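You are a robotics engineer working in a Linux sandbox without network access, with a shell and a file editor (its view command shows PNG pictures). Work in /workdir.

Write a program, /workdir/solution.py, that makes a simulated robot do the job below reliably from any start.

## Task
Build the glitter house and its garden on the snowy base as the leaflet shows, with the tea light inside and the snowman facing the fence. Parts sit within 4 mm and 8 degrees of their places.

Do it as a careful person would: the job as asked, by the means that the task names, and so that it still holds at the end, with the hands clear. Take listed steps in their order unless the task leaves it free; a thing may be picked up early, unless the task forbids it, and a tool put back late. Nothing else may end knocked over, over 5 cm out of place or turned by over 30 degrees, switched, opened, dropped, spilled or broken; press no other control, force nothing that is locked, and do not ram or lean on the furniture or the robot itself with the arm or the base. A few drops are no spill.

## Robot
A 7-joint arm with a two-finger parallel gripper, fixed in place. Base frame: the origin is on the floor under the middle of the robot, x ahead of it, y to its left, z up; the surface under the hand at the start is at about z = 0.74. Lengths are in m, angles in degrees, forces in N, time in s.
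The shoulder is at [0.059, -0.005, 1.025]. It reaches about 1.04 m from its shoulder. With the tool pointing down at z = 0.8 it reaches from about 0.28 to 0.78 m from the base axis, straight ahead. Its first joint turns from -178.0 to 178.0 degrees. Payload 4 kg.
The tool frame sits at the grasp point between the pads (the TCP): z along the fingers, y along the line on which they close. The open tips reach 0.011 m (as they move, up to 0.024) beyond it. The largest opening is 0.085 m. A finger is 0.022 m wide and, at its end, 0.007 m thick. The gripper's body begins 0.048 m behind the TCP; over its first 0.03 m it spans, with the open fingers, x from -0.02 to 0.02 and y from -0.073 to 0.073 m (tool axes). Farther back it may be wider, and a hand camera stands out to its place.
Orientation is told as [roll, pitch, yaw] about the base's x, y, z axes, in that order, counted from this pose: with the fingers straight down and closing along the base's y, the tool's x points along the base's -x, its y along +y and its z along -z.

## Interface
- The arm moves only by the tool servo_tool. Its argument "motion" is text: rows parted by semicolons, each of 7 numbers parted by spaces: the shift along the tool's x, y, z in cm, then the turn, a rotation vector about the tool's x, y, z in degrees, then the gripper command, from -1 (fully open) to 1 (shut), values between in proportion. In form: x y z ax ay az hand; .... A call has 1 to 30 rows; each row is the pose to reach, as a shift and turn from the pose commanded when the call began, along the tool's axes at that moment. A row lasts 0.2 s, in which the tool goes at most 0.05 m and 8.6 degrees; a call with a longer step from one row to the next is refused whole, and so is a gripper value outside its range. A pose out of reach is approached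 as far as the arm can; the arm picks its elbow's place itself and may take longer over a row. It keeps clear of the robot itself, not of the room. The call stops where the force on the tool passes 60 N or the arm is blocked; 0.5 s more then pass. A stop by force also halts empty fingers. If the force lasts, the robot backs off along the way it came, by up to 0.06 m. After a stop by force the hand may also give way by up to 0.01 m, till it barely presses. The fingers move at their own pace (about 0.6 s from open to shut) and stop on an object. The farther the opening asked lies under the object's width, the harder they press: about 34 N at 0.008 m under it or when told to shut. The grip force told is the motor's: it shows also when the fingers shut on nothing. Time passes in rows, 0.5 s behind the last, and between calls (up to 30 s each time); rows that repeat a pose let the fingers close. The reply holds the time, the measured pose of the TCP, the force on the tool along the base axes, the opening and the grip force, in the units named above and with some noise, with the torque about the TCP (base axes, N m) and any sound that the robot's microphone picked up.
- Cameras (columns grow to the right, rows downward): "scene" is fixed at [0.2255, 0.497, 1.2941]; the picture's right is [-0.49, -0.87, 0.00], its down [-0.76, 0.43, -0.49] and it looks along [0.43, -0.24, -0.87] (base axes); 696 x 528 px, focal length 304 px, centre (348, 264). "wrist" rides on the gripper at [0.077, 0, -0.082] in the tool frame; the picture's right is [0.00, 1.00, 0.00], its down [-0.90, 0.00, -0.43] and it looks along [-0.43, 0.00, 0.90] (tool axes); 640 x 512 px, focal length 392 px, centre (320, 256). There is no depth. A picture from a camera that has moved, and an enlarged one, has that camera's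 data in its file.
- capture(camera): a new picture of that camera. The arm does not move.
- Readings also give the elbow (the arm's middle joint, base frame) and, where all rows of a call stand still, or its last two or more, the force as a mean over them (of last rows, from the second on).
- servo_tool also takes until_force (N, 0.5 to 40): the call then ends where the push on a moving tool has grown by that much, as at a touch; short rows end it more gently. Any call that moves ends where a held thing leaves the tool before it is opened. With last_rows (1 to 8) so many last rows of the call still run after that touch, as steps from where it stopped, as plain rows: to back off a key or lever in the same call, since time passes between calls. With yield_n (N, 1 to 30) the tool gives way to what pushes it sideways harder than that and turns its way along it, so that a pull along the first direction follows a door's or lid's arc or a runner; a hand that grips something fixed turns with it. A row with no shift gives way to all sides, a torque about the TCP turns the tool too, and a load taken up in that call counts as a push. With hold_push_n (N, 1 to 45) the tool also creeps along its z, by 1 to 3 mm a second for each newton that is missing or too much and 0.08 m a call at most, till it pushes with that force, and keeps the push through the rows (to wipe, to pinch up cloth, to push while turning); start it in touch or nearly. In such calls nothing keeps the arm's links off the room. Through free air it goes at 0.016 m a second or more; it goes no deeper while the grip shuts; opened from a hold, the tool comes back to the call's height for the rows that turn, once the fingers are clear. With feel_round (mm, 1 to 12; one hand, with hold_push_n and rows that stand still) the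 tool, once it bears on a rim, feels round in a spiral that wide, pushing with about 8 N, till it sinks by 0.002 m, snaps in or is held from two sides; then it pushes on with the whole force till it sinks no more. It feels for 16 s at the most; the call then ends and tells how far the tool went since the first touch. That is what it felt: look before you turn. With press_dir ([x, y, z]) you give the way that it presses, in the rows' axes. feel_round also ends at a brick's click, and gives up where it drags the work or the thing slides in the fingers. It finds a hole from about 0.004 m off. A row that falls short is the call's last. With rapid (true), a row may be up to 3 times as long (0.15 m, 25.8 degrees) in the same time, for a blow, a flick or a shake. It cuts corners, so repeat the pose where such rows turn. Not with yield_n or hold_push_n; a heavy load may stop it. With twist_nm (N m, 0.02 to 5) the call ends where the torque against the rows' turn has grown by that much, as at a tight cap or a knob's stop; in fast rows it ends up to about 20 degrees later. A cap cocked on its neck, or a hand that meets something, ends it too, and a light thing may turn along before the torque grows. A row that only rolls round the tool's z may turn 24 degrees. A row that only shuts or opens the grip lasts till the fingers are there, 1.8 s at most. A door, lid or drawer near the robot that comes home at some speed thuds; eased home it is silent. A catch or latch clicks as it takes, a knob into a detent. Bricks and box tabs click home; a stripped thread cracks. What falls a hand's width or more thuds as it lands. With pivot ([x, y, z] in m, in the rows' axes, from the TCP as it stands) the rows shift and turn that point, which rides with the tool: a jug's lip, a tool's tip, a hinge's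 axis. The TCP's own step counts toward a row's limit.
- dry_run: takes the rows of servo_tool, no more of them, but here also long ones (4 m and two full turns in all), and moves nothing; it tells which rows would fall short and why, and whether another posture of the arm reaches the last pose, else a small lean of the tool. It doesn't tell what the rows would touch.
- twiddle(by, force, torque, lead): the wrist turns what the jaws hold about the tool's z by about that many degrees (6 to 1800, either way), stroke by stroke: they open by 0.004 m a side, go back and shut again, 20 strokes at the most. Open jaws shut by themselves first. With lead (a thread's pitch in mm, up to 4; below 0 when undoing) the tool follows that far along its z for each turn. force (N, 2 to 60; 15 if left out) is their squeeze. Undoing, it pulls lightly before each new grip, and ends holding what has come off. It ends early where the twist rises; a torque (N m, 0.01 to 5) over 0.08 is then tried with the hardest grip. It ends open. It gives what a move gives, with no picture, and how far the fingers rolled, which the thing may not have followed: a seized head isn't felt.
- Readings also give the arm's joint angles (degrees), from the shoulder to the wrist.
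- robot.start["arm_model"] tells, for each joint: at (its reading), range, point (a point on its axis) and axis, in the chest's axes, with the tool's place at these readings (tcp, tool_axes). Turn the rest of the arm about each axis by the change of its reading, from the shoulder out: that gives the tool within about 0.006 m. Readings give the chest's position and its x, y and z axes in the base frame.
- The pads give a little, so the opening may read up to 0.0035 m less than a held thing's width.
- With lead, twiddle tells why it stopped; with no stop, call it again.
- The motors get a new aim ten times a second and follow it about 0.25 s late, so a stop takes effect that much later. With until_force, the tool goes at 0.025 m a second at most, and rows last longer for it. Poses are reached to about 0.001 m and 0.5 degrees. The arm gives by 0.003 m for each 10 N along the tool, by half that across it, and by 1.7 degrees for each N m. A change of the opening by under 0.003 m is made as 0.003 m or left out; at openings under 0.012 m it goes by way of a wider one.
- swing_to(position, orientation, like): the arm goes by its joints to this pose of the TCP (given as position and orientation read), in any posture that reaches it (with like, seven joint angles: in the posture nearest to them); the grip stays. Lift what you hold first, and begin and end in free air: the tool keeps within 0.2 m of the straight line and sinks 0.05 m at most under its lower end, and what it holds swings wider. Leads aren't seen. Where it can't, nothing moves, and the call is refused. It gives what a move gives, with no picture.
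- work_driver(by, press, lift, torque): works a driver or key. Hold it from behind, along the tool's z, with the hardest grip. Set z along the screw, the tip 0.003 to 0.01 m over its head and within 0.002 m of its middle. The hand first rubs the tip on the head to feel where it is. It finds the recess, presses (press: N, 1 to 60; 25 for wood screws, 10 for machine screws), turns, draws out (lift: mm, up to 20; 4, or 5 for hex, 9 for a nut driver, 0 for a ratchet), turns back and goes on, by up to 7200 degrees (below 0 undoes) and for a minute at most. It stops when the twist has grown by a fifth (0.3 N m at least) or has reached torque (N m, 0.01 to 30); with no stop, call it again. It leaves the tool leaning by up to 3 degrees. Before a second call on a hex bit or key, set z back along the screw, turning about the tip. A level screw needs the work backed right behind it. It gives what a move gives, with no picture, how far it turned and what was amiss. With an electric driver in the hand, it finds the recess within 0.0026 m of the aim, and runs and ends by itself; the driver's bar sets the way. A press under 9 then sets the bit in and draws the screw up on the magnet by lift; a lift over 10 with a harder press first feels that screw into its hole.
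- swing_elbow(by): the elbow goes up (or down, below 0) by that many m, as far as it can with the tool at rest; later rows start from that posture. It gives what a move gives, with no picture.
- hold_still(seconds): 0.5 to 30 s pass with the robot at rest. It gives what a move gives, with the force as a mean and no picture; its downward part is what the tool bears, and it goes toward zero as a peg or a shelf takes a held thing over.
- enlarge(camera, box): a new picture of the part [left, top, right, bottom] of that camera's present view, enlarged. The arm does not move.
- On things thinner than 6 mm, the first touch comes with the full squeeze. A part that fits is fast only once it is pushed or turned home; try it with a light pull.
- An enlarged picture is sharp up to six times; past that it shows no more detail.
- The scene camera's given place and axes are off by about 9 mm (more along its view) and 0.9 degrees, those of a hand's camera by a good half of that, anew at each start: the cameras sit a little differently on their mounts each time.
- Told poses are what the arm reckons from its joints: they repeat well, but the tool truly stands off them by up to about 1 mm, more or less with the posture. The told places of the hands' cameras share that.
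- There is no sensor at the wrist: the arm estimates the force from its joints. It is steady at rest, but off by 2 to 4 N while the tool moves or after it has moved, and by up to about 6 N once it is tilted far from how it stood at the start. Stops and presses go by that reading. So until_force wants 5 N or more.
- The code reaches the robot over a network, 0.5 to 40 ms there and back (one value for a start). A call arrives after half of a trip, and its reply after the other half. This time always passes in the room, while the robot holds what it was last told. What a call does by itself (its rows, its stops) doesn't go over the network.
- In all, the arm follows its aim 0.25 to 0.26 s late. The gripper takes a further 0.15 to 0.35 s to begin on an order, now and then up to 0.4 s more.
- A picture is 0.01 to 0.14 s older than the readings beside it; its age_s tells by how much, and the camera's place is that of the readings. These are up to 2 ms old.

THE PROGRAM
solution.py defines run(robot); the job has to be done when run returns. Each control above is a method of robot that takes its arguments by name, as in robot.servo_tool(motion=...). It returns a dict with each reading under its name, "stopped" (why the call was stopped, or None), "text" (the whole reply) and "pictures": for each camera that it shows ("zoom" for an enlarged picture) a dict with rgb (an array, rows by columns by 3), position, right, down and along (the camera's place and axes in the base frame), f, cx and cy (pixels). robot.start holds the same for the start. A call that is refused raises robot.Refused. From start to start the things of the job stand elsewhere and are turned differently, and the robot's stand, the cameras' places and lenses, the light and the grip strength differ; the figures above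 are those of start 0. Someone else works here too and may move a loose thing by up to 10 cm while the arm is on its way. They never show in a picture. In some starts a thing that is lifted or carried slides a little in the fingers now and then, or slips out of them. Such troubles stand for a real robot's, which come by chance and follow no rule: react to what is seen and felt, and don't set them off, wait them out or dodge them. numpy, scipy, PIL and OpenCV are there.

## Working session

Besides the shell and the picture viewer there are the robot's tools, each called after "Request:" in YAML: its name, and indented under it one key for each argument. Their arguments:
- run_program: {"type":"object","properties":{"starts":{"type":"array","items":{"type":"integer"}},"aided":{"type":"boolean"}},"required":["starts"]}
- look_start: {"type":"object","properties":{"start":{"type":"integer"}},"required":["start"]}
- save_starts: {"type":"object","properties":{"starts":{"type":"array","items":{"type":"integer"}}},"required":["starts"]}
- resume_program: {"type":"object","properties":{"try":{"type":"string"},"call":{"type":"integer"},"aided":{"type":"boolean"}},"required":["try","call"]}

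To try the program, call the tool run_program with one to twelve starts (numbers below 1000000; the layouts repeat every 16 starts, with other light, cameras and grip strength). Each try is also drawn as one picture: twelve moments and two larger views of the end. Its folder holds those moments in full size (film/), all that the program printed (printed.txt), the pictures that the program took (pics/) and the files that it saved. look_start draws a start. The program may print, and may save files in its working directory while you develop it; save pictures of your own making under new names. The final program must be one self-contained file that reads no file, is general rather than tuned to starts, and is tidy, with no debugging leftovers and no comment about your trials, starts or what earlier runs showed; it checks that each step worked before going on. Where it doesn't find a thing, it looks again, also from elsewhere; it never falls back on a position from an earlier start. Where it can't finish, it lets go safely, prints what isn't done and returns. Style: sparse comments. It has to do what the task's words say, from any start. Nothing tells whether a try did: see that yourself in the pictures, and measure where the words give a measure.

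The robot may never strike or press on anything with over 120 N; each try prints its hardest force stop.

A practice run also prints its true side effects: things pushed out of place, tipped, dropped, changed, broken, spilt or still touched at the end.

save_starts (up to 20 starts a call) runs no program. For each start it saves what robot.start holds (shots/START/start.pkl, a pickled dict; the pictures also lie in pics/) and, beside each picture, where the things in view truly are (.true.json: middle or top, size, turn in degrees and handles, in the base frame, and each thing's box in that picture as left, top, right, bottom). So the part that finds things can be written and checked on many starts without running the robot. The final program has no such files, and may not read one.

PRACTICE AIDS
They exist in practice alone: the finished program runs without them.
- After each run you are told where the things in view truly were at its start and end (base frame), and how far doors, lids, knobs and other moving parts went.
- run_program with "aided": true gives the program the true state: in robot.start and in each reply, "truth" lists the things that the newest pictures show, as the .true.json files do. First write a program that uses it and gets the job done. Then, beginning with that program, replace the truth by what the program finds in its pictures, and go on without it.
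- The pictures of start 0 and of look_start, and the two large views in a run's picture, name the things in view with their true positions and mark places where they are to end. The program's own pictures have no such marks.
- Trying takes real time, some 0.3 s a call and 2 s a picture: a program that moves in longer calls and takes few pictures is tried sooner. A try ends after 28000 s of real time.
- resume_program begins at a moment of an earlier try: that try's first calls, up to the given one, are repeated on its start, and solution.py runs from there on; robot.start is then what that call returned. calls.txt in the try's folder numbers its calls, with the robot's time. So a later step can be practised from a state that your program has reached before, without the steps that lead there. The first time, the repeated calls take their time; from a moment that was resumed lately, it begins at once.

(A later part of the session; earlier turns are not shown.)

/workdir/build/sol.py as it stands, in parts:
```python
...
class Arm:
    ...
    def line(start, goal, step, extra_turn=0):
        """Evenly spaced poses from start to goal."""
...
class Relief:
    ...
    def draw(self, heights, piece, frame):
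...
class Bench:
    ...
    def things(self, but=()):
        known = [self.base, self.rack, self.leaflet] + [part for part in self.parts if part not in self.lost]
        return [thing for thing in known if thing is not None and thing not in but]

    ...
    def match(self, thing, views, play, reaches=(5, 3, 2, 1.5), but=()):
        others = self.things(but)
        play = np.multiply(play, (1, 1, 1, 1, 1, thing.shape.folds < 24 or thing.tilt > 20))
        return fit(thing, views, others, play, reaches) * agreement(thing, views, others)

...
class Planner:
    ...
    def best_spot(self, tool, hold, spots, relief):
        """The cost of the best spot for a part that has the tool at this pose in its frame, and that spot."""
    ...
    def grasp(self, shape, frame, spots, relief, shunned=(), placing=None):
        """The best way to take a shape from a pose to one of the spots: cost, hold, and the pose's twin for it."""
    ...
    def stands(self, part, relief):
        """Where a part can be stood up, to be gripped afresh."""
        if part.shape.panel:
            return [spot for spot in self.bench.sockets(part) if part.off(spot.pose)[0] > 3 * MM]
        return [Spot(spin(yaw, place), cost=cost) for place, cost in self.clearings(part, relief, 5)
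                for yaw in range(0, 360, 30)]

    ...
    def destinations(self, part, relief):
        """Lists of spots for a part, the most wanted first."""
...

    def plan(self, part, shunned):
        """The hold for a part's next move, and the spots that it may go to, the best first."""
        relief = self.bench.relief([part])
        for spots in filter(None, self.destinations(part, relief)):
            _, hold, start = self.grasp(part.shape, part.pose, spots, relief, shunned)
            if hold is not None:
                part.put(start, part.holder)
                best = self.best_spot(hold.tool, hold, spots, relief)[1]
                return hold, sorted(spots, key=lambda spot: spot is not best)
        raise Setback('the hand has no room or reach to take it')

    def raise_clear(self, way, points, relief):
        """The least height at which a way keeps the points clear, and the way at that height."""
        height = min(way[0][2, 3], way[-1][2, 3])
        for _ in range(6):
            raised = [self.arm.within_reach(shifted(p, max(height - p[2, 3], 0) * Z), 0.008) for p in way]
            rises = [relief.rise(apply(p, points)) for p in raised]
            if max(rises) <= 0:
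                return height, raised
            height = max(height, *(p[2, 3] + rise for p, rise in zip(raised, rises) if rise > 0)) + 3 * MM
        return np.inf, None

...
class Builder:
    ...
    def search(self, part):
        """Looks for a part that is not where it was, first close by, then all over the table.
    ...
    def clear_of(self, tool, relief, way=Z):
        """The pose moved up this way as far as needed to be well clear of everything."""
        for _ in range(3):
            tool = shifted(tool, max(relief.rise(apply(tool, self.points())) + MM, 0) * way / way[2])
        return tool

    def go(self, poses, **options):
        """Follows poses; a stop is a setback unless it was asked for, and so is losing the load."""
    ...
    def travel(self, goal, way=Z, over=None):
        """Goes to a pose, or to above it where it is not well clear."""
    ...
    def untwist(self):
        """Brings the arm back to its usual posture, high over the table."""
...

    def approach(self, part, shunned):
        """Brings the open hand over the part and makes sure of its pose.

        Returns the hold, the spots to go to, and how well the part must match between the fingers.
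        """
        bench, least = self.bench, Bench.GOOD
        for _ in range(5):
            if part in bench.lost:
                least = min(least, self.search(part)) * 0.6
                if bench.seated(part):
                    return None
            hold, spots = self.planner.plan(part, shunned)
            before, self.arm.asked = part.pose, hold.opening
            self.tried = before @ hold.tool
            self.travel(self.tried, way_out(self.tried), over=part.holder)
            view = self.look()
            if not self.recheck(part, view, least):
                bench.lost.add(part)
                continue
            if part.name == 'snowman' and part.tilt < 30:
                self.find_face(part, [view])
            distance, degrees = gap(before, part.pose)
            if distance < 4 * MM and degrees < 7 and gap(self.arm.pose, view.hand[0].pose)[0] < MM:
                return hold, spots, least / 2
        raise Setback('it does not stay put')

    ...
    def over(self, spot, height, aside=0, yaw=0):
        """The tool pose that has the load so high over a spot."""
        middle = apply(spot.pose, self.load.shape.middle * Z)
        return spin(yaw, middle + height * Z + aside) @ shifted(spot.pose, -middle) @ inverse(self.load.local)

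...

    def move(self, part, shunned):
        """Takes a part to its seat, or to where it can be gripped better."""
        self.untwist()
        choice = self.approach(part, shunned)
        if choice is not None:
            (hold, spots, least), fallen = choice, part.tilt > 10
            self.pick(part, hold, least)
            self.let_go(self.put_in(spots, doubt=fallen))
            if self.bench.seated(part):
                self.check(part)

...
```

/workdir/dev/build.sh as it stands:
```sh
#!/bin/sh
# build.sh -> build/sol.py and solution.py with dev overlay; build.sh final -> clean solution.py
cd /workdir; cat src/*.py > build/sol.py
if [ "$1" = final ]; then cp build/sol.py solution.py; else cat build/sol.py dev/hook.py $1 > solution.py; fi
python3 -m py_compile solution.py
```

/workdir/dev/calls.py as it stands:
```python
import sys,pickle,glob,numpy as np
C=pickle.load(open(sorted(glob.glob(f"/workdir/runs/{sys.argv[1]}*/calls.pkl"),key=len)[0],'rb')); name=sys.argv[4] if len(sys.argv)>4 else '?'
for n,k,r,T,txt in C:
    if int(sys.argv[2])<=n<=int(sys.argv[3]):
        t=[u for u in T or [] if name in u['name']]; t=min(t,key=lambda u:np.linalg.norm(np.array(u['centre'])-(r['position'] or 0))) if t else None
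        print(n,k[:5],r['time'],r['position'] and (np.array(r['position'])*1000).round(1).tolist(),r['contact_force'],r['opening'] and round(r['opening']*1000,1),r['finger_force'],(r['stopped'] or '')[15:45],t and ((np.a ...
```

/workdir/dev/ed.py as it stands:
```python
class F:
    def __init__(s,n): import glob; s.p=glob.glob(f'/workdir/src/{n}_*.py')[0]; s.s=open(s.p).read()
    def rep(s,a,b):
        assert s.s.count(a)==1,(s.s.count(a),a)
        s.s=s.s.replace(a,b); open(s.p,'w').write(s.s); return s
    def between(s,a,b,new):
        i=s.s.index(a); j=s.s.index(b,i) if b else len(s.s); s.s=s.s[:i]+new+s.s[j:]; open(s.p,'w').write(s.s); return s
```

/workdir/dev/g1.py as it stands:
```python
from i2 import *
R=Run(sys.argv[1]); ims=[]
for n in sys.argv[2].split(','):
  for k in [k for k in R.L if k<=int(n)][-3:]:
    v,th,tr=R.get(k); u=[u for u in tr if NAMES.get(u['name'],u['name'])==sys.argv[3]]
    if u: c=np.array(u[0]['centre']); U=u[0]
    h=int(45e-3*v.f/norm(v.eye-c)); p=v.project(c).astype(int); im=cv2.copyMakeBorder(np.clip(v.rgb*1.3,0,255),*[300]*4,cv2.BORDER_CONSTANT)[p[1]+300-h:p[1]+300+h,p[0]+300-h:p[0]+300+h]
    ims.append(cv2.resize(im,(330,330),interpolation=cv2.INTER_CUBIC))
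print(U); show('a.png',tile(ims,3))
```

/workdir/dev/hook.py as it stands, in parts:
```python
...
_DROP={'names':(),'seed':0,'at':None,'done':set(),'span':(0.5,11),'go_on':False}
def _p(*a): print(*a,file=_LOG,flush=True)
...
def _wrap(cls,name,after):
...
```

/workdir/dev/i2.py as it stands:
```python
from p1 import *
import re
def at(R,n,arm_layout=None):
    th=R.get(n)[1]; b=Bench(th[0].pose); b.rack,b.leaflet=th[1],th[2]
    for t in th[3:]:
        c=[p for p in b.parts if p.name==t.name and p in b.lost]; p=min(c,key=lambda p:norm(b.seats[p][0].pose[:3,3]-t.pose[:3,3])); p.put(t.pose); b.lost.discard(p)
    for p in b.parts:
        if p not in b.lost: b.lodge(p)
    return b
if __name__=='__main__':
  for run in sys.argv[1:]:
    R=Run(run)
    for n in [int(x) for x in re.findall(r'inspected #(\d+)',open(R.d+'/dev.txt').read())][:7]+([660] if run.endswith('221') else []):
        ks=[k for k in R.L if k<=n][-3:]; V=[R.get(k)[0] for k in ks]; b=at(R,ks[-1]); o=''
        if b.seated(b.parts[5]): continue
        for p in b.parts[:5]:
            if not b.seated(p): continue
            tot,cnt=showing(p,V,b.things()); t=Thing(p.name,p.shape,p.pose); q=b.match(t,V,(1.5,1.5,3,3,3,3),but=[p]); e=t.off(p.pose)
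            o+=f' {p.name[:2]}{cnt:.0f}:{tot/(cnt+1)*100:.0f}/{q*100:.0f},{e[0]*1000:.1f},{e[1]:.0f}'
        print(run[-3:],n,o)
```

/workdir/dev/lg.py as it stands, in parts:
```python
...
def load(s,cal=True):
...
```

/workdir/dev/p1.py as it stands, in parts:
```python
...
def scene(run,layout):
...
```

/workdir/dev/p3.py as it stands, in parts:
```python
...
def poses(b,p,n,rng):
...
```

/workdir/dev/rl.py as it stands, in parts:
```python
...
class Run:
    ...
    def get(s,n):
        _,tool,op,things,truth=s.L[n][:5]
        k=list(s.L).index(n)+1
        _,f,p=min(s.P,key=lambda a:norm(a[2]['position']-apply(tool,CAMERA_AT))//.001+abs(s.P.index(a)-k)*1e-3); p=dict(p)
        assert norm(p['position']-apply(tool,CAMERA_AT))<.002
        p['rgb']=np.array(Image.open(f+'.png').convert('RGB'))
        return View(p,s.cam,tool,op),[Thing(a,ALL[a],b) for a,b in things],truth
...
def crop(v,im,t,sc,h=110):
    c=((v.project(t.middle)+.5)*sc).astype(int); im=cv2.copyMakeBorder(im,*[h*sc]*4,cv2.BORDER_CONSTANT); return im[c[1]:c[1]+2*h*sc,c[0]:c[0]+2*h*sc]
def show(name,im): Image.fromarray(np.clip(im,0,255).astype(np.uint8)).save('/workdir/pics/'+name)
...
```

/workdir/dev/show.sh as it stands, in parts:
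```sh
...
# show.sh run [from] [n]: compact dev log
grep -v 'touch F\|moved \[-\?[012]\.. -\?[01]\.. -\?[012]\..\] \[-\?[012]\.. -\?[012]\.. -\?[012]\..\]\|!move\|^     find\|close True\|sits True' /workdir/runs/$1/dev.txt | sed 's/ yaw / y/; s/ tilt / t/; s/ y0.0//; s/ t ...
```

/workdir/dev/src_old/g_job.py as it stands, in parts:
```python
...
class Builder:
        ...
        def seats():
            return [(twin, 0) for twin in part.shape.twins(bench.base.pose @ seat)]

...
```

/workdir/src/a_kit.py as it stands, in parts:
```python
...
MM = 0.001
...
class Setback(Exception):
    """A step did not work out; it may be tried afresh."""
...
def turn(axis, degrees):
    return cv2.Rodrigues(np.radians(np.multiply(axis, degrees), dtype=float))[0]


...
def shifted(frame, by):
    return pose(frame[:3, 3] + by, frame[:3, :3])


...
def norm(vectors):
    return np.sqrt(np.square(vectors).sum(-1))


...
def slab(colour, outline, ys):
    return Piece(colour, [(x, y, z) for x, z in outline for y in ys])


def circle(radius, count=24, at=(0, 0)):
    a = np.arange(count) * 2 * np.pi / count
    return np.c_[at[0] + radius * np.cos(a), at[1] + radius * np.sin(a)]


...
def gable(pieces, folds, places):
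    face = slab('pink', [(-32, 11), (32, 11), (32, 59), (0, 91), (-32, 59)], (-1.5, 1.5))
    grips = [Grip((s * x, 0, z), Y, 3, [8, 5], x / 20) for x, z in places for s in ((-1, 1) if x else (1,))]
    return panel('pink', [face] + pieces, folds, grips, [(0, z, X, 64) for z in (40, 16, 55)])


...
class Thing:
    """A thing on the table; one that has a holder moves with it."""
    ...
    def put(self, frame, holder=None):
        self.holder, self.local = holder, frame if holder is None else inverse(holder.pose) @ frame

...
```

Request:
run_program:
  starts: [227,236,225,226]
  aided: true

```text
start 227: the program ran to its end; ended at 1371 s after 653 calls; force stops 0; side effects: none; picture: runs/024_start227/film.png
truly, at the start (base frame, m): snowy base middle [0.518, 0.397, 0.749], turned -43.0 degrees; picket fence middle [0.277, 0.4, 0.765], turned -39.0 degrees; picket fence middle [0.306, 0.436, 0.765], turned -39.0 degrees; low wall middle [0.335, 0.471, 0.774], turned -39.0 degrees; low wall middle [0.364, 0.507, 0.774], turned -39.0 degrees; door gable middle [0.394, 0.543, 0.792], turned -39.0 degrees; window gable middle [0.423, 0.578, 0.792], turned -39.0 degrees; battery tea light middle [0.351, 0.289, 0.76], turned -79.0 degrees; green tree middle [0.574, 0.088, 0.785], turned 111.0 degrees; gold tree middle [0.579, 0.005, 0.777], turned 110.0 degrees; blue tree middle [0.518, 0.188, 0.77], turned 165.0 degrees; snowman figure middle [0.515, 0.105, 0.77], turned 144.0 degrees; model lamp post middle [0.623, 0.052, 0.775], turned -88.0 degrees; tiny present middle [0.857, 0.269, 0.754], turned -133.0 degrees; red roof middle [0.66, 0.242, 0.774], turned -150.0 degrees; white snowman panel middle [0.71, -0.04, 0.793], turned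 -45.0 degrees
truly, at the end (base frame, m): snowy base middle [0.518, 0.398, 0.749], turned -43.0 degrees; picket fence middle [0.495, 0.34, 0.765], turned -43.0 degrees; picket fence middle [0.426, 0.405, 0.765], turned -43.0 degrees; low wall middle [0.497, 0.456, 0.774], turned -133.0 degrees; door gable middle [0.499, 0.413, 0.792], turned -43.0 degrees; green tree middle [0.592, 0.394, 0.791], turned 143.0 degrees; gold tree middle [0.588, 0.343, 0.783], turned 66.0 degrees; blue tree middle [0.483, 0.494, 0.776], turned 123.0 degrees; snowman figure middle [0.566, 0.367, 0.769], turned -83.0 degrees; model lamp post middle [0.443, 0.446, 0.781], turned -119.0 degrees; tiny present middle [0.546, 0.302, 0.76], turned 137.0 degrees; red roof middle [0.52, 0.436, 0.83], turned -43.0 degrees; glitter house leaflet middle [0.68, 0.538, 0.873], turned -42.0 degrees; wall stand middle [0.353, 0.493, 0.749], turned -39.0 degrees
window gable: it slipped out of the fingers
low wall: it slipped out of the fingers
low wall: it slipped out of the fingers
snowman: it slipped out of the fingers
snowman: the hand has no room or reach to take it
snowman: the hand has no room or reach to take it
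snowman: the hand has no room or reach to take it
snowman: the hand has no room or reach to take it
snowman: the hand has no room or reach to take it
snowman: the hand has no room or reach to take it
snowman: the hand has no room or reach to take it
lamp post: it slipped out of the fingers
fence: it slipped out of the fingers
fence: it slipped out of the fingers
The house and its garden are built.

start 236: the program ran to its end; ended at 2033 s after 1035 calls; force stops 0; side effects: none; picture: runs/024_start236/film.png
truly, at the start (base frame, m): snowy base middle [0.349, 0.395, 0.749], turned 133.0 degrees; picket fence middle [0.174, 0.521, 0.765], turned -52.0 degrees; low wall middle [0.21, 0.549, 0.774], turned -52.0 degrees; low wall middle [0.246, 0.577, 0.774], turned -52.0 degrees; door gable middle [0.283, 0.606, 0.792], turned -52.0 degrees; window gable middle [0.319, 0.634, 0.792], turned -52.0 degrees; battery tea light middle [0.559, 0.415, 0.76], turned -54.0 degrees; green tree middle [0.49, 0.287, 0.785], turned 60.0 degrees; gold tree middle [0.687, 0.265, 0.777], turned 152.0 degrees; blue tree middle [0.425, 0.234, 0.77], turned -42.0 degrees; snowman figure middle [0.482, 0.163, 0.77], turned -4.0 degrees; model lamp post middle [0.524, 0.251, 0.775], turned 68.0 degrees; tiny present middle [0.577, 0.165, 0.754], turned 157.0 degrees; red roof middle [0.598, 0.323, 0.774], turned -48.0 degrees; glitter house leaflet middle [0.596, 0.625, 0.873], turned -45.0 degrees; teal forest panel middle [0.686, 0.078, 0.793], turned -45.0 degrees
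truly, at the end (base frame, m): snowy base middle [0.348, 0.396, 0.749], turned 133.0 degrees; picket fence middle [0.375, 0.452, 0.765], turned -47.0 degrees; picket fence middle [0.44, 0.382, 0.765], turned 133.0 degrees; low wall middle [0.365, 0.336, 0.774], turned -137.0 degrees; window gable middle [0.322, 0.338, 0.792], turned 133.0 degrees; green tree middle [0.274, 0.404, 0.791], turned -3.0 degrees; gold tree middle [0.283, 0.455, 0.783], turned -165.0 degrees; blue tree middle [0.377, 0.297, 0.776], turned -30.0 degrees; snowman figure middle [0.334, 0.437, 0.776], turned 132.0 degrees; model lamp post middle [0.419, 0.342, 0.781], turned 1.0 degrees; tiny present middle [0.326, 0.493, 0.76], turned 43.0 degrees; red roof middle [0.345, 0.359, 0.83], turned -48.0 degrees; wall stand middle [0.225, 0.565, 0.749], turned -52.0 degrees; glitter house leaflet middle [0.596, 0.625, 0.873], turned -45.0 degrees
window gable: it slipped out of the fingers
low wall: it slipped out of the fingers
low wall: left the tool
door gable: it slipped out of the fingers
door gable: the fingers did not get hold of it
door gable: the fingers did not get hold of it
door gable: the arm fell short of a pose
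snowman: it slipped out of the fingers
lamp post: it slipped out of the fingers
fence: it slipped out of the fingers
fence: it slipped out of the fingers
The house and its garden are built.

start 225: the program ran to its end; ended at 1327 s after 683 calls; force stops 0; side effects: none; picture: runs/024_start225/film.png
truly, at the start (base frame, m): snowy base middle [0.406, 0.317, 0.749], turned -136.0 degrees; picket fence middle [0.174, 0.416, 0.765], turned -57.0 degrees; picket fence middle [0.212, 0.441, 0.765], turned -57.0 degrees; low wall middle [0.251, 0.466, 0.774], turned -57.0 degrees; low wall middle [0.29, 0.491, 0.774], turned -57.0 degrees; door gable middle [0.328, 0.516, 0.792], turned -57.0 degrees; window gable middle [0.367, 0.541, 0.792], turned -57.0 degrees; battery tea light middle [0.668, 0.085, 0.76], turned 32.0 degrees; green tree middle [0.524, 0.428, 0.785], turned 0.0 degrees; gold tree middle [0.695, 0.2, 0.777], turned 126.0 degrees; blue tree middle [0.601, 0.16, 0.77], turned 142.0 degrees; snowman figure middle [0.454, 0.172, 0.77], turned 3.0 degrees; model lamp post middle [0.511, 0.166, 0.775], turned 71.0 degrees; tiny present middle [0.568, 0.097, 0.754], turned -59.0 degrees; red roof middle [0.6, 0.267, 0.774], turned 45.0 degrees; white snowman panel middle [0.674, -0.075, 0.793], turned -45.0 degrees
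truly, at the end (base frame, m): snowy base middle [0.403, 0.316, 0.749], turned -136.0 degrees; picket fence middle [0.347, 0.342, 0.765], turned -136.0 degrees; picket fence middle [0.415, 0.408, 0.765], turned -136.0 degrees; door gable middle [0.42, 0.335, 0.793], turned -135.0 degrees; green tree middle [0.396, 0.243, 0.791], turned -1.0 degrees; gold tree middle [0.346, 0.249, 0.783], turned 6.0 degrees; blue tree middle [0.502, 0.347, 0.776], turned 171.0 degrees; snowman figure middle [0.362, 0.301, 0.776], turned -136.0 degrees; model lamp post middle [0.455, 0.389, 0.781], turned 122.0 degrees; tiny present middle [0.307, 0.292, 0.76], turned 44.0 degrees; red roof middle [0.441, 0.313, 0.83], turned -136.0 degrees; wall stand middle [0.272, 0.479, 0.749], turned -57.0 degrees; glitter house leaflet middle [0.631, 0.525, 0.873], turned -45.0 degrees
low wall: it slipped out of the fingers
low wall: it slipped out of the fingers
snowman: it slipped out of the fingers
lamp post: it slipped out of the fingers
fence: it slipped out of the fingers
fence: it slipped out of the fingers
The house and its garden are built.

start 226: the program ran to its end; ended at 1254 s after 667 calls; force stops 0; side effects: none; picture: runs/024_start226/film.png
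truly, at the start (base frame, m): snowy base middle [0.472, 0.418, 0.749], turned 140.0 degrees; picket fence middle [0.218, 0.471, 0.765], turned -45.0 degrees; picket fence middle [0.251, 0.504, 0.765], turned -45.0 degrees; low wall middle [0.283, 0.537, 0.774], turned -45.0 degrees; low wall middle [0.315, 0.569, 0.774], turned -45.0 degrees; door gable middle [0.348, 0.602, 0.792], turned -45.0 degrees; window gable middle [0.38, 0.635, 0.792], turned -45.0 degrees; battery tea light middle [0.34, 0.297, 0.76], turned -68.0 degrees; green tree middle [0.613, 0.334, 0.785], turned -9.0 degrees; gold tree middle [0.427, 0.285, 0.777], turned 113.0 degrees; blue tree middle [0.503, 0.14, 0.77], turned -19.0 degrees; snowman figure middle [0.438, 0.228, 0.77], turned 130.0 degrees; model lamp post middle [0.538, 0.2, 0.775], turned 115.0 degrees; tiny present middle [0.26, 0.407, 0.754], turned -23.0 degrees; red roof middle [0.753, 0.297, 0.774], turned -63.0 degrees; wall stand middle [0.299, 0.553, 0.749], turned -45.0 degrees
truly, at the end (base frame, m): snowy base middle [0.472, 0.419, 0.749], turned 140.0 degrees; picket fence middle [0.492, 0.477, 0.765], turned 140.0 degrees; picket fence middle [0.565, 0.417, 0.765], turned 140.0 degrees; low wall middle [0.45, 0.4, 0.774], turned 50.0 degrees; door gable middle [0.493, 0.404, 0.792], turned 140.0 degrees; green tree middle [0.398, 0.417, 0.791], turned -64.0 degrees; gold tree middle [0.4, 0.469, 0.783], turned 149.0 degrees; blue tree middle [0.514, 0.325, 0.776], turned 1.0 degrees; snowman figure middle [0.453, 0.458, 0.776], turned 140.0 degrees; model lamp post middle [0.55, 0.374, 0.781], turned 120.0 degrees; tiny present middle [0.439, 0.512, 0.76], turned 50.0 degrees; red roof middle [0.474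, 0.381, 0.83], turned -40.0 degrees; glitter house leaflet middle [0.617, 0.61, 0.873], turned -44.0 degrees; wall stand middle [0.297, 0.55, 0.749], turned -42.0 degrees
window gable: it slipped out of the fingers
low wall: it slipped out of the fingers
low wall: it slipped out of the fingers
door gable: it slipped out of the fingers
snowman: it slipped out of the fingers
lamp post: it slipped out of the fingers
fence: it slipped out of the fingers
fence: it slipped out of the fingers
The house and its garden are built.
```

```bash
cd /workdir; grep -c DROP runs/024*/dev.txt; sed -n '/^snowman/,/^lamp/p' runs/024_start227/dev.txt | grep -v '!move\|touch F' | cut -c1-140 | uniq | head; echo ====; sed -n '/^low wall/,/^roof/p' runs/024_start236/dev.txt | grep -v '!move\|touch F\|^     find\|   load' | cut -c1-140 | uniq | head -90
```

```text
runs/024_start225/dev.txt:8
runs/024_start226/dev.txt:8
runs/024_start227/dev.txt:8
runs/024_start236/dev.txt:8
snowman #468 t=867 q 0.77 lean 0  to seat [0.3 0.8 0.7] yaw -2.7 tilt 0.0/0
   close True q 0.65 19.4/23.6/24.4 11.4N [0.2 0.5 -0.3] yaw -2.9 tilt 0.0/0
   load #478 s 0.80/0.80 moved [-0.1 0.0 -2.2] [-0.6 0.1 0.1] err [0.5 0.3 -1.4] yaw -2.0 tilt 0.4/0
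   DROP #481 at [39 -18 165]
   !put_in: it slipped out of the fingers
     find snowman #493 5s 0.00 
     find snowman #493 17s 0.41 [-0.1 1.9 0.5] yaw 0.0 tilt 98.3/98
     find snowman #502 15s 0.44 [0.1 1.5 0.4] yaw 0.0 tilt 99.2/98
   search #502 cpu 40 q 0.44 at [57 10 30] [0.1 1.5 0.4] yaw 0.0 tilt 99.2/98
   !approach: the hand has no room or reach to take it
====
low wall #110 t=213 q 0.67 lean 10  to seat [-0.5 0.2 2.0] yaw 0.2 tilt 0.0/0
   close True q 0.70 0.0/2.7/3.0 25.7N [-0.1 0.2 1.0] yaw 0.1 tilt 0.0/1
   DROP #123 at [-55 -1 150]
   !put_in: it slipped out of the fingers
   search #147 cpu 10 q 0.71 at [-55 28 34] [-0.6 0.3 2.0] yaw 0.8 tilt 0.0/0
low wall #147 t=285 q 0.63 None [-0.6 0.3 2.0] yaw 0.8 tilt 0.0/0
inspected #158
low wall #160 t=323 q 0.71 lean 0  to seat [-0.3 -0.4 2.0] yaw 0.2 tilt 0.0/0
   close True q 0.73 0.0/2.7/3.0 26.0N [-0.0 -0.5 1.0] yaw 0.1 tilt 0.0/0
   DROP #168 at [226 -5 81]
   sounded #182 [-0.6 -0.0 1.2] yaw 0.0 tilt 0.2/0
   in #191 lean 1 off 0.2 0.4
low wall #197 t=380 q 0.78 lean 0  to seat [-1.2 0.2 2.0] yaw 0.1 tilt 0.0/0
   close True q 0.80 0.0/2.7/3.0 26.0N [-0.3 0.1 1.0] yaw -0.0 tilt 0.0/0
   in #213 lean 0 off 0.5 0.3
   sits True q 0.67 [0.5 -0.4 2.0] yaw -0.2 tilt 0.0/0
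   amiss ['fence']
   search #248 cpu 7 q 0.65 at [212 45 25] [-1.1 0.4 1.5] yaw -0.2 tilt 0.0/0
inspected #248
door gable #250 t=488 q 0.52 lean 0  to seat [-0.6 -0.2 2.0] yaw -0.1 tilt 0.0/0
   close True q 0.50 0.0/2.7/3.0 25.6N [-0.6 -0.1 1.0] yaw 0.0 tilt 0.0/0
   DROP #260 at [-16 -10 212]
   !put_in: it slipped out of the fingers
   search #284 cpu 12 q 0.70 at [-25 -14 29] [0.0 -0.2 3.3] yaw 0.0 tilt 80.7/81
door gable #289 t=579 q 0.84 lean 5 RESCUE[0 -0 -5] to bed [0.1 -0.6 3.3] yaw 0.0 tilt 80.7/81
   close True q 0.85 25.0/30.0/30.0 17.7N [0.2 -0.5 3.3] yaw 0.0 tilt 80.7/81
   drew out #299 [6 14 -0]
   in #305 lean 13 off 1.4 0.5
door gable #311 t=615 q 0.56 lean 63  to stand [1.8 -1.3 3.3] yaw 0.0 tilt 93.0/90
   close False q 0.57 59.0/59.1/64.0 0.4N [3.8 0.6 3.3] yaw 0.0 tilt 93.0/90
door gable #321 t=627 q 0.55 lean 63  to stand [2.1 -0.8 3.3] yaw 0.0 tilt 93.0/90
   close False q 0.56 59.0/59.7/64.0 0.5N [2.8 0.2 3.3] yaw 0.0 tilt 93.0/90
   confirm fails door gable #333 0.29
   search #351 cpu 9 q 0.73 at [20 -137 5] [-0.6 -0.5 3.1] yaw 0.0 tilt 91.4/90
door gable #355 t=701 q 0.54 lean 41  to stand [1.2 -2.0 3.1] yaw 0.0 tilt 91.4/90
   close True q 0.47 59.0/63.9/64.0 17.8N [1.7 -3.7 3.1] yaw 0.0 tilt 91.4/90
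   wiggle #374
   feel_round #377
   in #379 lean 50 off 1.3 2.6
   !approach: the arm fell short of a pose
door gable #390 t=782 q 0.32 lean 20  to seat [0.0 -0.5 1.0] yaw -0.3 tilt 0.0/3
   close True q 0.28 0.0/3.3/3.0 26.0N [1.1 0.0 1.0] yaw -0.8 tilt 0.0/1
   in #407 lean 20 off 0.1 0.2
   sits True q 0.69 [-1.4 -0.2 1.0] yaw -0.3 tilt 0.0/1
inspected #421
roof #424 t=846 q 0.95 lean 0  to seat [-0.6 -0.9 1.5] yaw 0.0 tilt 0.0/0
```

```bash
cd /workdir; for s in 225 226; do echo == $s; grep -v '!move\|touch F\|^     find\|   load\|close True\|sits True\|wiggle\|slipped out\|   in #\|inspected' runs/024_start$s/dev.txt | cut -c1-120 | sed 's/ t=[0-9]*//; s/ cpu [0-9]*//' | uniq | head -70; done
```

```text
== 225
survey #19 18s mount [-2.6 -0.8 -1.0] lost [] leaflet True [1.0 -0.2 0.2] yaw -0.4 tilt 0.0/0
tea light #22 q 0.92 lean 10  to seat [0.9 -0.6 0.2] yaw 0.0 tilt 0.0/0
window gable #44 q 0.79 lean 0  to seat [0.4 -0.9 0.7] yaw -0.2 tilt 0.0/0
   DROP #61 at [-25 58 102]
   feel_round #67
   sounded #74 [0.8 -0.4 0.8] yaw -0.6 tilt 0.1/1
low wall #91 q 0.71 lean 10  to seat [1.0 -0.4 0.7] yaw -0.1 tilt 0.0/0
   DROP #98 at [-41 -232 187]
   search #119 q 0.71 at [-35 -206 34] [0.9 -0.4 0.7] yaw -0.1 tilt 0.0/0
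low wall #121 q 0.61 lean 10  to seat [0.9 -0.5 0.7] yaw -0.1 tilt 0.0/0
low wall #159 q 0.75 lean 0  to seat [1.4 -0.6 0.7] yaw -0.2 tilt 0.0/0
   DROP #171 at [6 3 149]
   search #194 q 0.71 at [6 29 42] [1.3 -0.6 -1.0] yaw 0.2 tilt 11.5/12
low wall #196 q 0.77 lean 2  to seat [0.9 -0.6 -1.0] yaw 0.9 tilt 11.5/12
   drew out #204 [-3 8 -0]
door gable #229 q 0.54 lean 0  to seat [0.5 -0.3 0.7] yaw 0.0 tilt 0.0/0
   DROP #243 at [-25 -6 124]
   feel_round #253
   sounded #260 [0.9 -0.7 0.4] yaw -0.1 tilt 0.1/0
roof #276 q 0.94 lean 0  to seat [1.2 -0.1 0.2] yaw 0.1 tilt 0.0/0
blue tree #300 q 0.87 lean 0  to seat [0.6 -0.6 0.7] yaw 0.0 tilt 0.0/0
gold tree #324 q 0.89 lean 0  to seat [0.8 -0.3 0.2] yaw 0.0 tilt 0.0/0
green tree #349 q 0.89 lean 0  to seat [1.5 -0.3 0.7] yaw 0.0 tilt 0.0/0
present #374 q 0.75 lean 0  to seat [1.0 0.2 0.2] yaw 0.4 tilt 0.0/0
snowman #397 q 0.74 lean 0  to seat [0.4 -0.2 0.7] yaw -2.4 tilt 0.0/0
   DROP #411 at [40 -18 164]
   search #433 q 0.68 at [44 -24 41] [0.7 -0.6 -1.0] yaw -1.1 tilt 14.1/14
snowman #435 q 0.54 lean 44  to seat [3.0 -1.4 -1.0] yaw 1.1 tilt 14.1/14
lamp post #470 q 0.82 lean 0  to seat [0.9 -0.3 0.2] yaw 0.0 tilt 0.0/0
   DROP #483 at [-88 -17 130]
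   search #507 q 0.87 at [-88 -16 42] [1.4 -1.3 1.2] yaw 0.0 tilt 0.0/0
lamp post #507 q 0.84 None [1.4 -1.3 1.2] yaw 0.0 tilt 0.0/0
fence #520 q 0.77 lean 0  to seat [0.3 -0.5 0.2] yaw -0.1 tilt 0.0/0
   DROP #528 at [50 -223 105]
   search #553 q 0.85 at [49 -222 25] [0.7 0.2 0.2] yaw 0.1 tilt 0.0/0
fence #557 q 0.75 lean 0  to seat [0.9 0.5 0.2] yaw -0.3 tilt 0.0/0
fence #590 q 0.47 lean 0  to seat [1.0 -0.7 0.2] yaw 0.1 tilt 0.0/0
   DROP #598 at [28 -73 188]
   search #622 q 0.74 at [24 -52 19] [0.9 -0.4 0.3] yaw 0.0 tilt 87.3/90
fence #624 q 0.81 lean 7  to bed [0.5 -0.5 0.3] yaw 0.0 tilt 87.3/90
fence #645 q 0.74 lean 60  to seat [0.1 -0.2 0.7] yaw 0.0 tilt 90.0/90
end #683 sim 1327s real 1074ss
== 226
survey #20 18s mount [2.7 -4.4 10.8] lost [] leaflet True [0.1 0.2 0.1] yaw 0.3 tilt 0.0/0
tea light #22 q 0.82 lean 0  to seat [-0.4 0.3 0.1] yaw 0.0 tilt 0.0/0
window gable #42 q 0.82 lean 20  to seat [-0.1 -0.0 0.6] yaw 0.1 tilt 0.0/0
   DROP #50 at [196 -102 180]
   search #70 q 0.90 at [209 -107 52] [0.3 -0.3 0.6] yaw 0.4 tilt 0.0/0
window gable #72 q 0.78 lean 20  to seat [0.2 -0.2 0.6] yaw 0.2 tilt 0.0/0
low wall #106 q 0.71 lean 10  to seat [-0.5 0.1 0.6] yaw 0.2 tilt 0.0/0
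   DROP #114 at [243 -17 149]
   search #135 q 0.79 at [217 -15 34] [0.6 2.1 -0.4] yaw 0.3 tilt 0.0/5
low wall #139 q 0.54 lean 10  to seat [-1.0 -0.3 -0.4] yaw 2.7 tilt 0.0/5
low wall #171 q 0.64 lean 0  to seat [-0.4 0.2 0.6] yaw -0.4 tilt 0.0/0
   DROP #181 at [23 7 172]
   search #203 q 0.68 at [29 -7 20] [0.2 0.4 1.1] yaw 0.0 tilt 90.4/90
low wall #205 q 0.53 lean 9 RESCUE[0 0 28] to bed [-0.3 1.5 1.1] yaw 0.0 tilt 90.4/90
low wall #225 q 0.70 lean 40  to stand [1.2 0.7 1.3] yaw 0.0 tilt 90.0/90
low wall #247 q 0.80 lean 10  to seat [-0.3 -0.5 0.6] yaw 0.2 tilt 0.0/0
door gable #280 q 0.56 lean 0  to seat [-0.6 0.3 0.6] yaw -0.3 tilt 0.0/0
   DROP #289 at [208 -58 213]
   search #310 q 0.86 at [216 -60 52] [0.1 0.1 0.6] yaw 0.7 tilt 0.0/0
door gable #313 q 0.64 lean 0  to seat [0.2 -0.2 0.6] yaw 0.5 tilt 0.0/0
roof #349 q 0.95 lean 10  to seat [-0.5 0.0 0.1] yaw -0.2 tilt 0.0/0
blue tree #374 q 0.84 lean 0  to seat [-0.4 -0.4 0.6] yaw 0.0 tilt 0.0/0
   base? #391 [-0.1 0.6 0.1] yaw 0.2 tilt 0.0/0
gold tree #398 q 0.87 lean 0  to seat [-0.9 0.4 0.1] yaw 0.0 tilt 0.0/0
green tree #423 q 0.85 lean 0  to seat [-0.2 0.0 0.6] yaw 0.0 tilt 0.0/0
present #446 q 0.82 lean 0  to seat [0.3 0.3 0.1] yaw 0.3 tilt 0.0/0
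snowman #474 q 0.78 lean 0  to seat [-0.1 -0.4 0.6] yaw -1.6 tilt 0.0/0
   DROP #483 at [40 -18 183]
   search #503 q 0.78 at [40 -19 37] [0.1 0.2 1.6] yaw 0.1 tilt 0.0/0
snowman #503 q 0.75 None [0.1 0.2 1.6] yaw 0.1 tilt 0.0/0
lamp post #514 q 0.81 lean 0  to seat [-0.5 0.4 0.1] yaw 0.0 tilt 0.0/0
   DROP #524 at [-88 -16 214]
   search #545 q 0.86 at [-88 -16 42] [-0.0 0.3 1.1] yaw 0.0 tilt 0.0/0
lamp post #545 q 0.85 None [-0.0 0.3 1.1] yaw 0.0 tilt 0.0/0
fence #558 q 0.81 lean 0  to seat [0.0 0.8 0.1] yaw 0.1 tilt 0.0/0
   DROP #566 at [220 78 65]
   search #590 q 0.88 at [220 80 25] [0.1 -0.4 0.1] yaw -0.4 tilt 0.0/0
fence #592 q 0.71 lean 0  to seat [-0.8 -0.9 0.1] yaw -0.4 tilt 0.0/0
fence #626 q 0.68 lean 0  to seat [-0.8 -0.1 0.1] yaw 0.1 tilt 0.0/0
   DROP #636 at [21 -56 187]
   search #656 q 0.77 at [22 -58 25] [0.6 0.2 0.1] yaw 0.1 tilt 0.0/0
fence #656 q 0.84 None [0.6 0.2 0.1] yaw 0.1 tilt 0.0/0
end #667 sim 1254s real 891ss
```

```bash
cd /workdir/dev; python3 calls.py 024_start236 310 320 door; cat p3.py; cat r1.py; python3 g1.py 024_start227 502 snowman
```

```text
310 swing 615.1 [442.9, 504.5, 785.8] [2.8, 0.5, -4.6] 75.3 0.0  ([438, 507, 743], 90, 0.091) time: 615.1
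position: [0.4429, 0.5045, 0.7858]
orientation: [-9.9, 62.9, -48.9]
contact_force: [2.8,
311 captu None None None None None  ([438, 507, 743], 90, 0.091) 
312 servo 615.9 [446.0, 504.8, 786.2] [4.5, -0.1, -5.3] 75.3 0.1  ([438, 507, 743], 90, 0.091) 
313 servo 617.3 [445.3, 503.1, 762.9] [5.2, 0.2, -5.8] 75.3 0.0  ([438, 507, 743], 90, 0.091) 
314 captu None None None None None  ([438, 507, 743], 90, 0.091) 
315 servo 618.1 [444.3, 503.2, 762.3] [3.9, 1.8, -4.9] 75.3 0.0  ([438, 507, 743], 90, 0.091) 
316 servo 620.0 [444.8, 503.8, 760.1] [4.6, -1.4, -4.5] 75.3 0.1 7: the force on the tool chang ([438, 507, 743], 90, 0.091) 
317 servo 620.9 [444.7, 503.9, 760.3] [4.5, 0.6, -4.7] 75.3 0.0  ([438, 507, 743], 90, 0.091) 
318 servo 622.6 [444.6, 503.6, 761.5] [4.4, 0.1, -2.7] 59.1 0.4  ([436, 505, 743], 90, 0.091) 
319 servo 624.3 [444.2, 503.5, 761.0] [1.2, -1.1, -1.8] 67.2 0.0  ([436, 505, 743], 90, 0.091) 
320 servo 626.7 [445.2, 504.8, 781.5] [3.0, 0.6, -4.7] 75.3 0.0  ([436, 505, 743], 90, 0.091) 
# offline: share of random lying poses on/near the base that can be picked (first move only). p3.py run layout n [names]
from p1 import *
def poses(b,p,n,rng):
    roof=b.parts[5]; rel=b.relief([p,roof] if b.seated(roof) else [p]); out=[]
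    while len(out)<n:
        rest=p.shape.rests()[rng.integers(len(p.shape.rests()))]
        if p.shape.folds==24 and rest[2,2]<-.9 and rng.random()<.7: continue
        at=b.seats[p][0].pose[:3,3]+rng.normal(0,.04,3); at[2]=b.level
        A=resting(p.shape,[rest]); f=shifted(A[rng.integers(len(A))],at)
        on=(abs(apply(inverse(b.base.pose),apply(f,p.shape.middle)))[:2]<(.105,.07)).all()
        if on: f=shifted(f,BOARD*Z)
        if list(rel.rises(apply(f,p.shape.cloud)))[-1]<.001: out.append(f)
    return out
if __name__=='__main__':
    arm,b=scene(sys.argv[1],int(sys.argv[2])); P=Planner(arm,b); bad=[]
    for i,p in enumerate(b.parts):
        if len(sys.argv)<5 or any(a in p.name for a in sys.argv[4:]):
            t=time.process_time(); o=''
            for f in poses(b,p,int(sys.argv[3]),np.random.default_rng(i)):
                p.put(f)
                try: h,sp=P.plan(p,[]); o+='s' if sp[0] in b.seats[p] else 't' if sp[0].pose[2,2]>.9 else 'b'
                except Setback: o+='X'; bad.append((i,f))
            print(f'{p.name:13s}',len(holds(p.shape)),o,o.count('X'),'%.0fs'%(time.process_time()-t),flush=True)
        p.put(b.seats[p][0].pose,b.base)
    pickle.dump(bad,open(f'/tmp/bad{sys.argv[2]}.pkl','wb'))
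from i2 import *
R=Run(sys.argv[1]); n=max(k for k in R.L if k<=int(sys.argv[3])); arm,b0=scene(sys.argv[1],int(sys.argv[2])); b=at(R,n); b.top,b.clutter,b.corner=b0.top,b0.clutter,b0.corner
F=[f for f in pickle.load(open(R.d+'/finds.pkl','rb')) if f[1][-1]==n and f[4]]; p=b.parts[F[0][0]]; p.put(F[0][5]); b.lost.discard(p)
P=Planner(arm,b); rel=b.relief([p]); cnt=Counter()
for h in holds(p.shape):
    t=p.pose@h.tool
    why='axis' if abs(t[2,1])>=.75 else 'lean' if lean_cost(t)==np.inf else 'room' if rel.crowding(h.room(t))==np.inf else 'arm' if P.strain(t,h,rel)==np.inf else 'ok'
    cnt[round(h.grip.width*1000),why]+=1
print(p.name,sorted(cnt.items()))
try: h,sp=P.plan(p,[]); print('plan',h.grip.width,len(sp))
except Setback as e: print(e)
c=rel.cells(p.middle[None])[0]; im=np.dstack([np.clip(rel.maps[0]*1800+40,0,255)]*3).astype(np.uint8)
for u in rel.cells(p.cloud): im[u[0],u[1]]=(255,60,60)
show('a.png',np.hstack([cv2.resize(im[c[0]-200:c[0]+200,c[1]-200:c[1]+200][::-1,::-1],(512,512)),draw(R.get(n)[0],b.things(),1,[p])]))
S=P.stands(p,rel); print('stands',len(S),[(c[0]*1000).round() for c in P.clearings(p,rel,7)]); B=P.beds(p,rel); print('beds',len(B),Counter(round(angle(s.pose[:3,2],Z)) for s in B),[round(angle(r[:,2],Z)) for r in p.shape.rests()])
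ok=[h for h in holds(p.shape) if abs((p.pose@h.tool)[2,1])<.75 and P.strain(p.pose@h.tool,h,rel)<np.inf]
c=Counter()
for h in ok:
    for s in B:
        t=s.pose@h.tool; c[round(h.grip.width*1000),'lean' if lean_cost(t)==np.inf else 'room' if rel.crowding(h.room(t))==np.inf else 'arm' if P.strain(t,h,rel)==np.inf else 'ok']+=1
print(c)
im=np.dstack([np.clip(rel.maps[0]*1800+40,0,255)]*3).astype(np.uint8)
for u in rel.cells(b.places(step=.01)): im[u[0],u[1]]=(0,255,0)
for u in rel.cells(np.array([c[0] for c in P.clearings(p,rel,7)]+[arm.shoulder])): cv2.circle(im,(int(u[1]),int(u[0])),6,(255,0,0),-1)
show('a.png',cv2.resize(im[::-1,::-1],(800,800),interpolation=cv2.INTER_AREA))
{'name': 'snowman figure', 'centre': [0.566, 0.367, 0.769], 'size': [0.025, 0.025, 0.061], 'yaw': -83.0, 'tilt': 98, 'foot_top_z': [0.751, 0.788]}
```

View /workdir/pics/a.png

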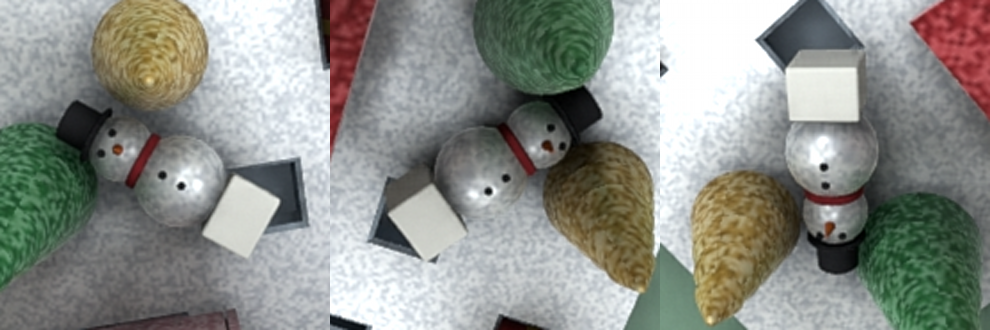

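```bash
cd /workdir/dev; cat > /tmp/e.py <<'E'
import sys; sys.path.insert(0,'/workdir/dev')
from ed import F
F('a').rep('''        centre = np.average([p.centre''','''        if self.panel:
            return [turn(X, 90), turn(X, -90)][:3 - self.folds]
        centre = np.average([p.centre''').rep('''            steady = heights[0] < (5 * MM if self.panel else heights.min() + 0.1 * MM)
            if steady and (twins''','''            if heights[0] < heights.min() + 0.1 * MM and (twins''')
E
python3 /tmp/e.py; ./build.sh
cat > g4.py <<'E'
from i2 import *
import re
cases=[]
for run in ('022_start230','022_start231','022_start234','022_start237','022_start238'):
    R=Run(run); n=int(re.search(r'door gable #(\d+)',open(R.d+'/dev.txt').read())[1]); ks=[k for k in R.L if k>=n][:2]; cases+=[(R.get(k)[0],at(R,k)) for k in ks]
for run,n in (('023_start233',295),('023_start236',386),('024_start236',351),('024_start236',284)):
    R=Run(run); n2=min(k for k in R.L if k>n); cases+=[(R.get(k)[0],at(R,n2)) for k in [k for k in R.L if k<=n][-2:]]
def door(t,r,w,ring=8.3,z=64): return gable([slab('dark green', circle(ring, 16, (0, z)), (-w, w)),slab('dark green', [(-r, 11), (r, 11), *circle(r, 16, (0, 34.5))], (-t, t))], 1,[(0, 82)])
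for a in ((2,9.5,3),(3,9.5,3),(1.7,9.5,3),(2,9.5,2),(2,9.5,4)):
    S=door(*a); o=[]
    for v,b in cases:
        p=b.parts[4]; o.append(b.match(Thing('door gable',S,p.pose),[v],(2,2,1,2,2,2),but=[p]))
    print(a,np.round(np.array(o)*100).astype(int),np.mean(o).round(3))
v,b=cases[-3]; v2,b2=cases[0]; v3,b3=cases[-1]; show('a.png',np.hstack([crop(x,draw(x,y.things(),2,[y.parts[4]]),y.parts[4],2,110) for x,y in ((v,b),(v2,b2),(v3,b3))]))
E
python3 g4.py
```

```text
(2, 9.5, 3) [65 61 62 59 52 57 46 47 57 53 69 81 70 71 69 75 69 80] 0.636
(3, 9.5, 3) [59 57 52 45 48 53 35 39 53 55 71 80 66 73 71 74 69 79] 0.6
(1.7, 9.5, 3) [66 68 64 61 59 55 49 50 59 59 69 80 70 71 69 74 69 80] 0.652
(2, 9.5, 2) [78 71 73 73 67 66 72 69 70 68 72 80 71 73 70 75 69 82] 0.721
(2, 9.5, 4) [53 46 44 50 43 43 43 37 44 41 68 80 68 69 69 75 69 80] 0.569
```

View /workdir/pics/a.png

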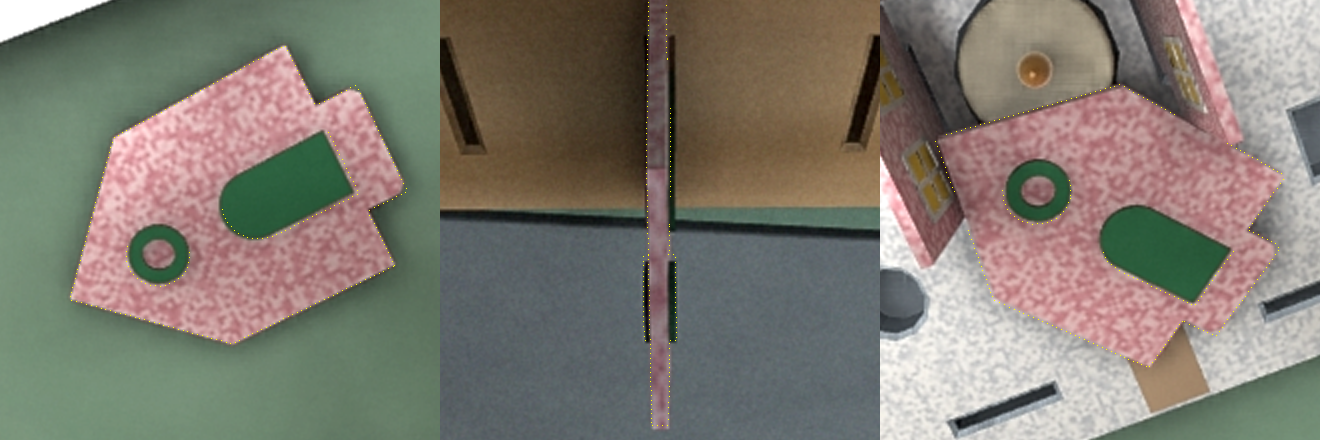

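```bash
cd /workdir/dev; cat > /tmp/e.py <<'E'
import sys; sys.path.insert(0,'/workdir/dev')
from ed import F
F('a').rep("circle(8.3, 16, (0, 64)), (-3, 3))","circle(8.3, 16, (0, 64)), (-2.2, 2.2))")
E
python3 /tmp/e.py; ./build.sh
cat > p5.py <<'E'
from p3 import *
from i2 import at
def free(b,P,p):
    o=[]
    for q in sorted([q for q in b.parts if q is not p and q not in b.lost and norm(q.middle-p.middle)<.11],key=lambda q:norm(q.middle-p.middle)):
        b.lost.add(q); f=p.pose
        try: P.plan(p,[]); o.append(q.name)
        except Setback: pass
        p.put(f); b.lost.discard(q)
        if o: break
    return o
if sys.argv[1]=='case':
    R=Run('024_start227'); arm,b0=scene('024_start227',3); b=at(R,502); b.top,b.clutter,b.corner=b0.top,b0.clutter,b0.corner
    F=[f for f in pickle.load(open(R.d+'/finds.pkl','rb')) if f[1][-1]==502 and f[4]]; p=b.parts[10]; p.put(F[0][5]); b.lost.discard(p); t=time.process_time(); print(free(b,Planner(arm,b),p),time.process_time()-t)
else:
    arm,b=scene(sys.argv[1],int(sys.argv[2])); P=Planner(arm,b)
    for i,p in enumerate(b.parts):
        t=time.process_time(); o=[]
        for f in poses(b,p,int(sys.argv[3]),np.random.default_rng(i)):
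            p.put(f)
            try: P.plan(p,[])
            except Setback: o.append(free(b,P,p))
        print(f'{p.name:13s}',o,'%.0fs'%(time.process_time()-t),flush=True)
        p.put(b.seats[p][0].pose,b.base)
E
python3 p5.py case; (timeout 500 python3 p5.py 024_start227 3 20 > /tmp/p5a &  timeout 500 python3 p5.py 024_start225 1 20 > /tmp/p5b; wait); paste /tmp/p5a /tmp/p5b
```

```text
['gold tree'] 15.798503765
tea light     [] 38s	tea light     [] 45s
window gable  [] 8s	window gable  [] 5s
low wall      [] 9s	low wall      [] 12s
low wall      [] 7s	low wall      [] 4s
door gable    [] 7s	door gable    [['tea light']] 9s
roof          [] 39s	roof          [] 42s
blue tree     [['roof'], [], ['roof'], []] 16s	blue tree     [['green tree'], ['roof'], ['roof'], ['roof']] 32s
gold tree     [] 9s	gold tree     [] 11s
green tree    [['gold tree'], ['gold tree'], ['gold tree'], ['gold tree'], ['gold tree']] 16s	green tree    [['snowman'], ['gold tree']] 18s
present       [] 30s	present       [] 43s
snowman       [['gold tree'], ['gold tree'], ['gold tree']] 145s	
lamp post     [] 30s	
fence         [[]] 10s	
fence         [['fence']] 9s	
```

```bash
cd /workdir/dev; cat > /tmp/e.py <<'E'
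import sys; sys.path.insert(0,'/workdir/dev')
from ed import F
F('f').between('''    def plan(self''','''    def raise_clear''','''    def plan(self, part, shunned=(), aside=False, without=None):
        """The hold for a part's next move and the spots that it may go to, the best first; or None."""
        relief = self.bench.relief([part, without])
        for spots in filter(None, [self.stands(part, relief)] if aside else self.destinations(part, relief)):
            _, hold, start = self.grasp(part.shape, part.pose, spots, relief, shunned)
            if hold is not None:
                part.put(start, part.holder)
                best = self.best_spot(hold.tool, hold, spots, relief)[1]
                return hold, sorted(spots, key=lambda spot: spot is not best)
        return None

    def hindrance(self, part):
        """A neighbour that keeps the hand from a part and can be set aside for a while; or None."""
        distances = {other: norm(other.middle - part.middle) for other in self.bench.parts
                     if other is not part and other not in self.bench.lost}
        for other in sorted(distances, key=lambda other: (other.name == 'roof', distances[other])):
            if distances[other] < 0.11 and self.plan(other, aside=True) and self.plan(part, without=other):
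                return other
        return None

''')
F('g').rep('''    def approach(self, part, shunned):''','''    def approach(self, part, shunned, aside):''').rep('''            hold, spots = self.planner.plan(part, shunned)
''','''            plan = self.planner.plan(part, shunned, aside)
            if plan is None:
                neighbour = None if aside else self.planner.hindrance(part)
                if neighbour is None:
                    raise Setback('the hand has no room or reach to take it')
                self.move(neighbour, aside=True)
                continue
            hold, spots = plan
''').rep('''    def move(self, part, shunned):
        """Takes a part to its seat, or to where it can be gripped better."""
        self.untwist()
        choice = self.approach(part, shunned)
''','''    def move(self, part, shunned=(), aside=False):
        """Takes a part to its seat, or to where it can be gripped better, or aside."""
        self.untwist()
        choice = self.approach(part, shunned, aside)
''')
E
python3 /tmp/e.py
cat > drop_d.py <<'E'
# trees and snowman are dropped low over the base, beside their sockets, so that they land among the others
_DROP.update(go_on=True)
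_bring=Builder.bring
def _b(s,spots,doubt):
    o=_bring(s,spots,doubt); p=s.load
    if p.name in ('blue tree','gold tree','green tree','snowman','lamp post') and p not in _DROP['done'] and o in s.bench.seats[p]:
        r=_DROP['rng']; rel=s.bench.relief([p]); to=s.over(o,0.03,np.r_[r.normal(0,.012,2),0]); to=s.clear_of(to,rel); s.travel(to)
        _DROP['at']=0.0; s.go(s.arm.line(s.arm.pose,shifted(s.arm.pose,np.r_[r.normal(0,.01,2),.004]),.004))
        return _bring(s,spots,doubt)
    return o
Builder.bring=_b
_wrap(Planner,'hindrance',lambda s,o,t,*a:_p(f'   hindrance {o and o.name} {t:.0f}s'))
E
./build.sh dev/drop_d.py
```

```text
(no output)
```

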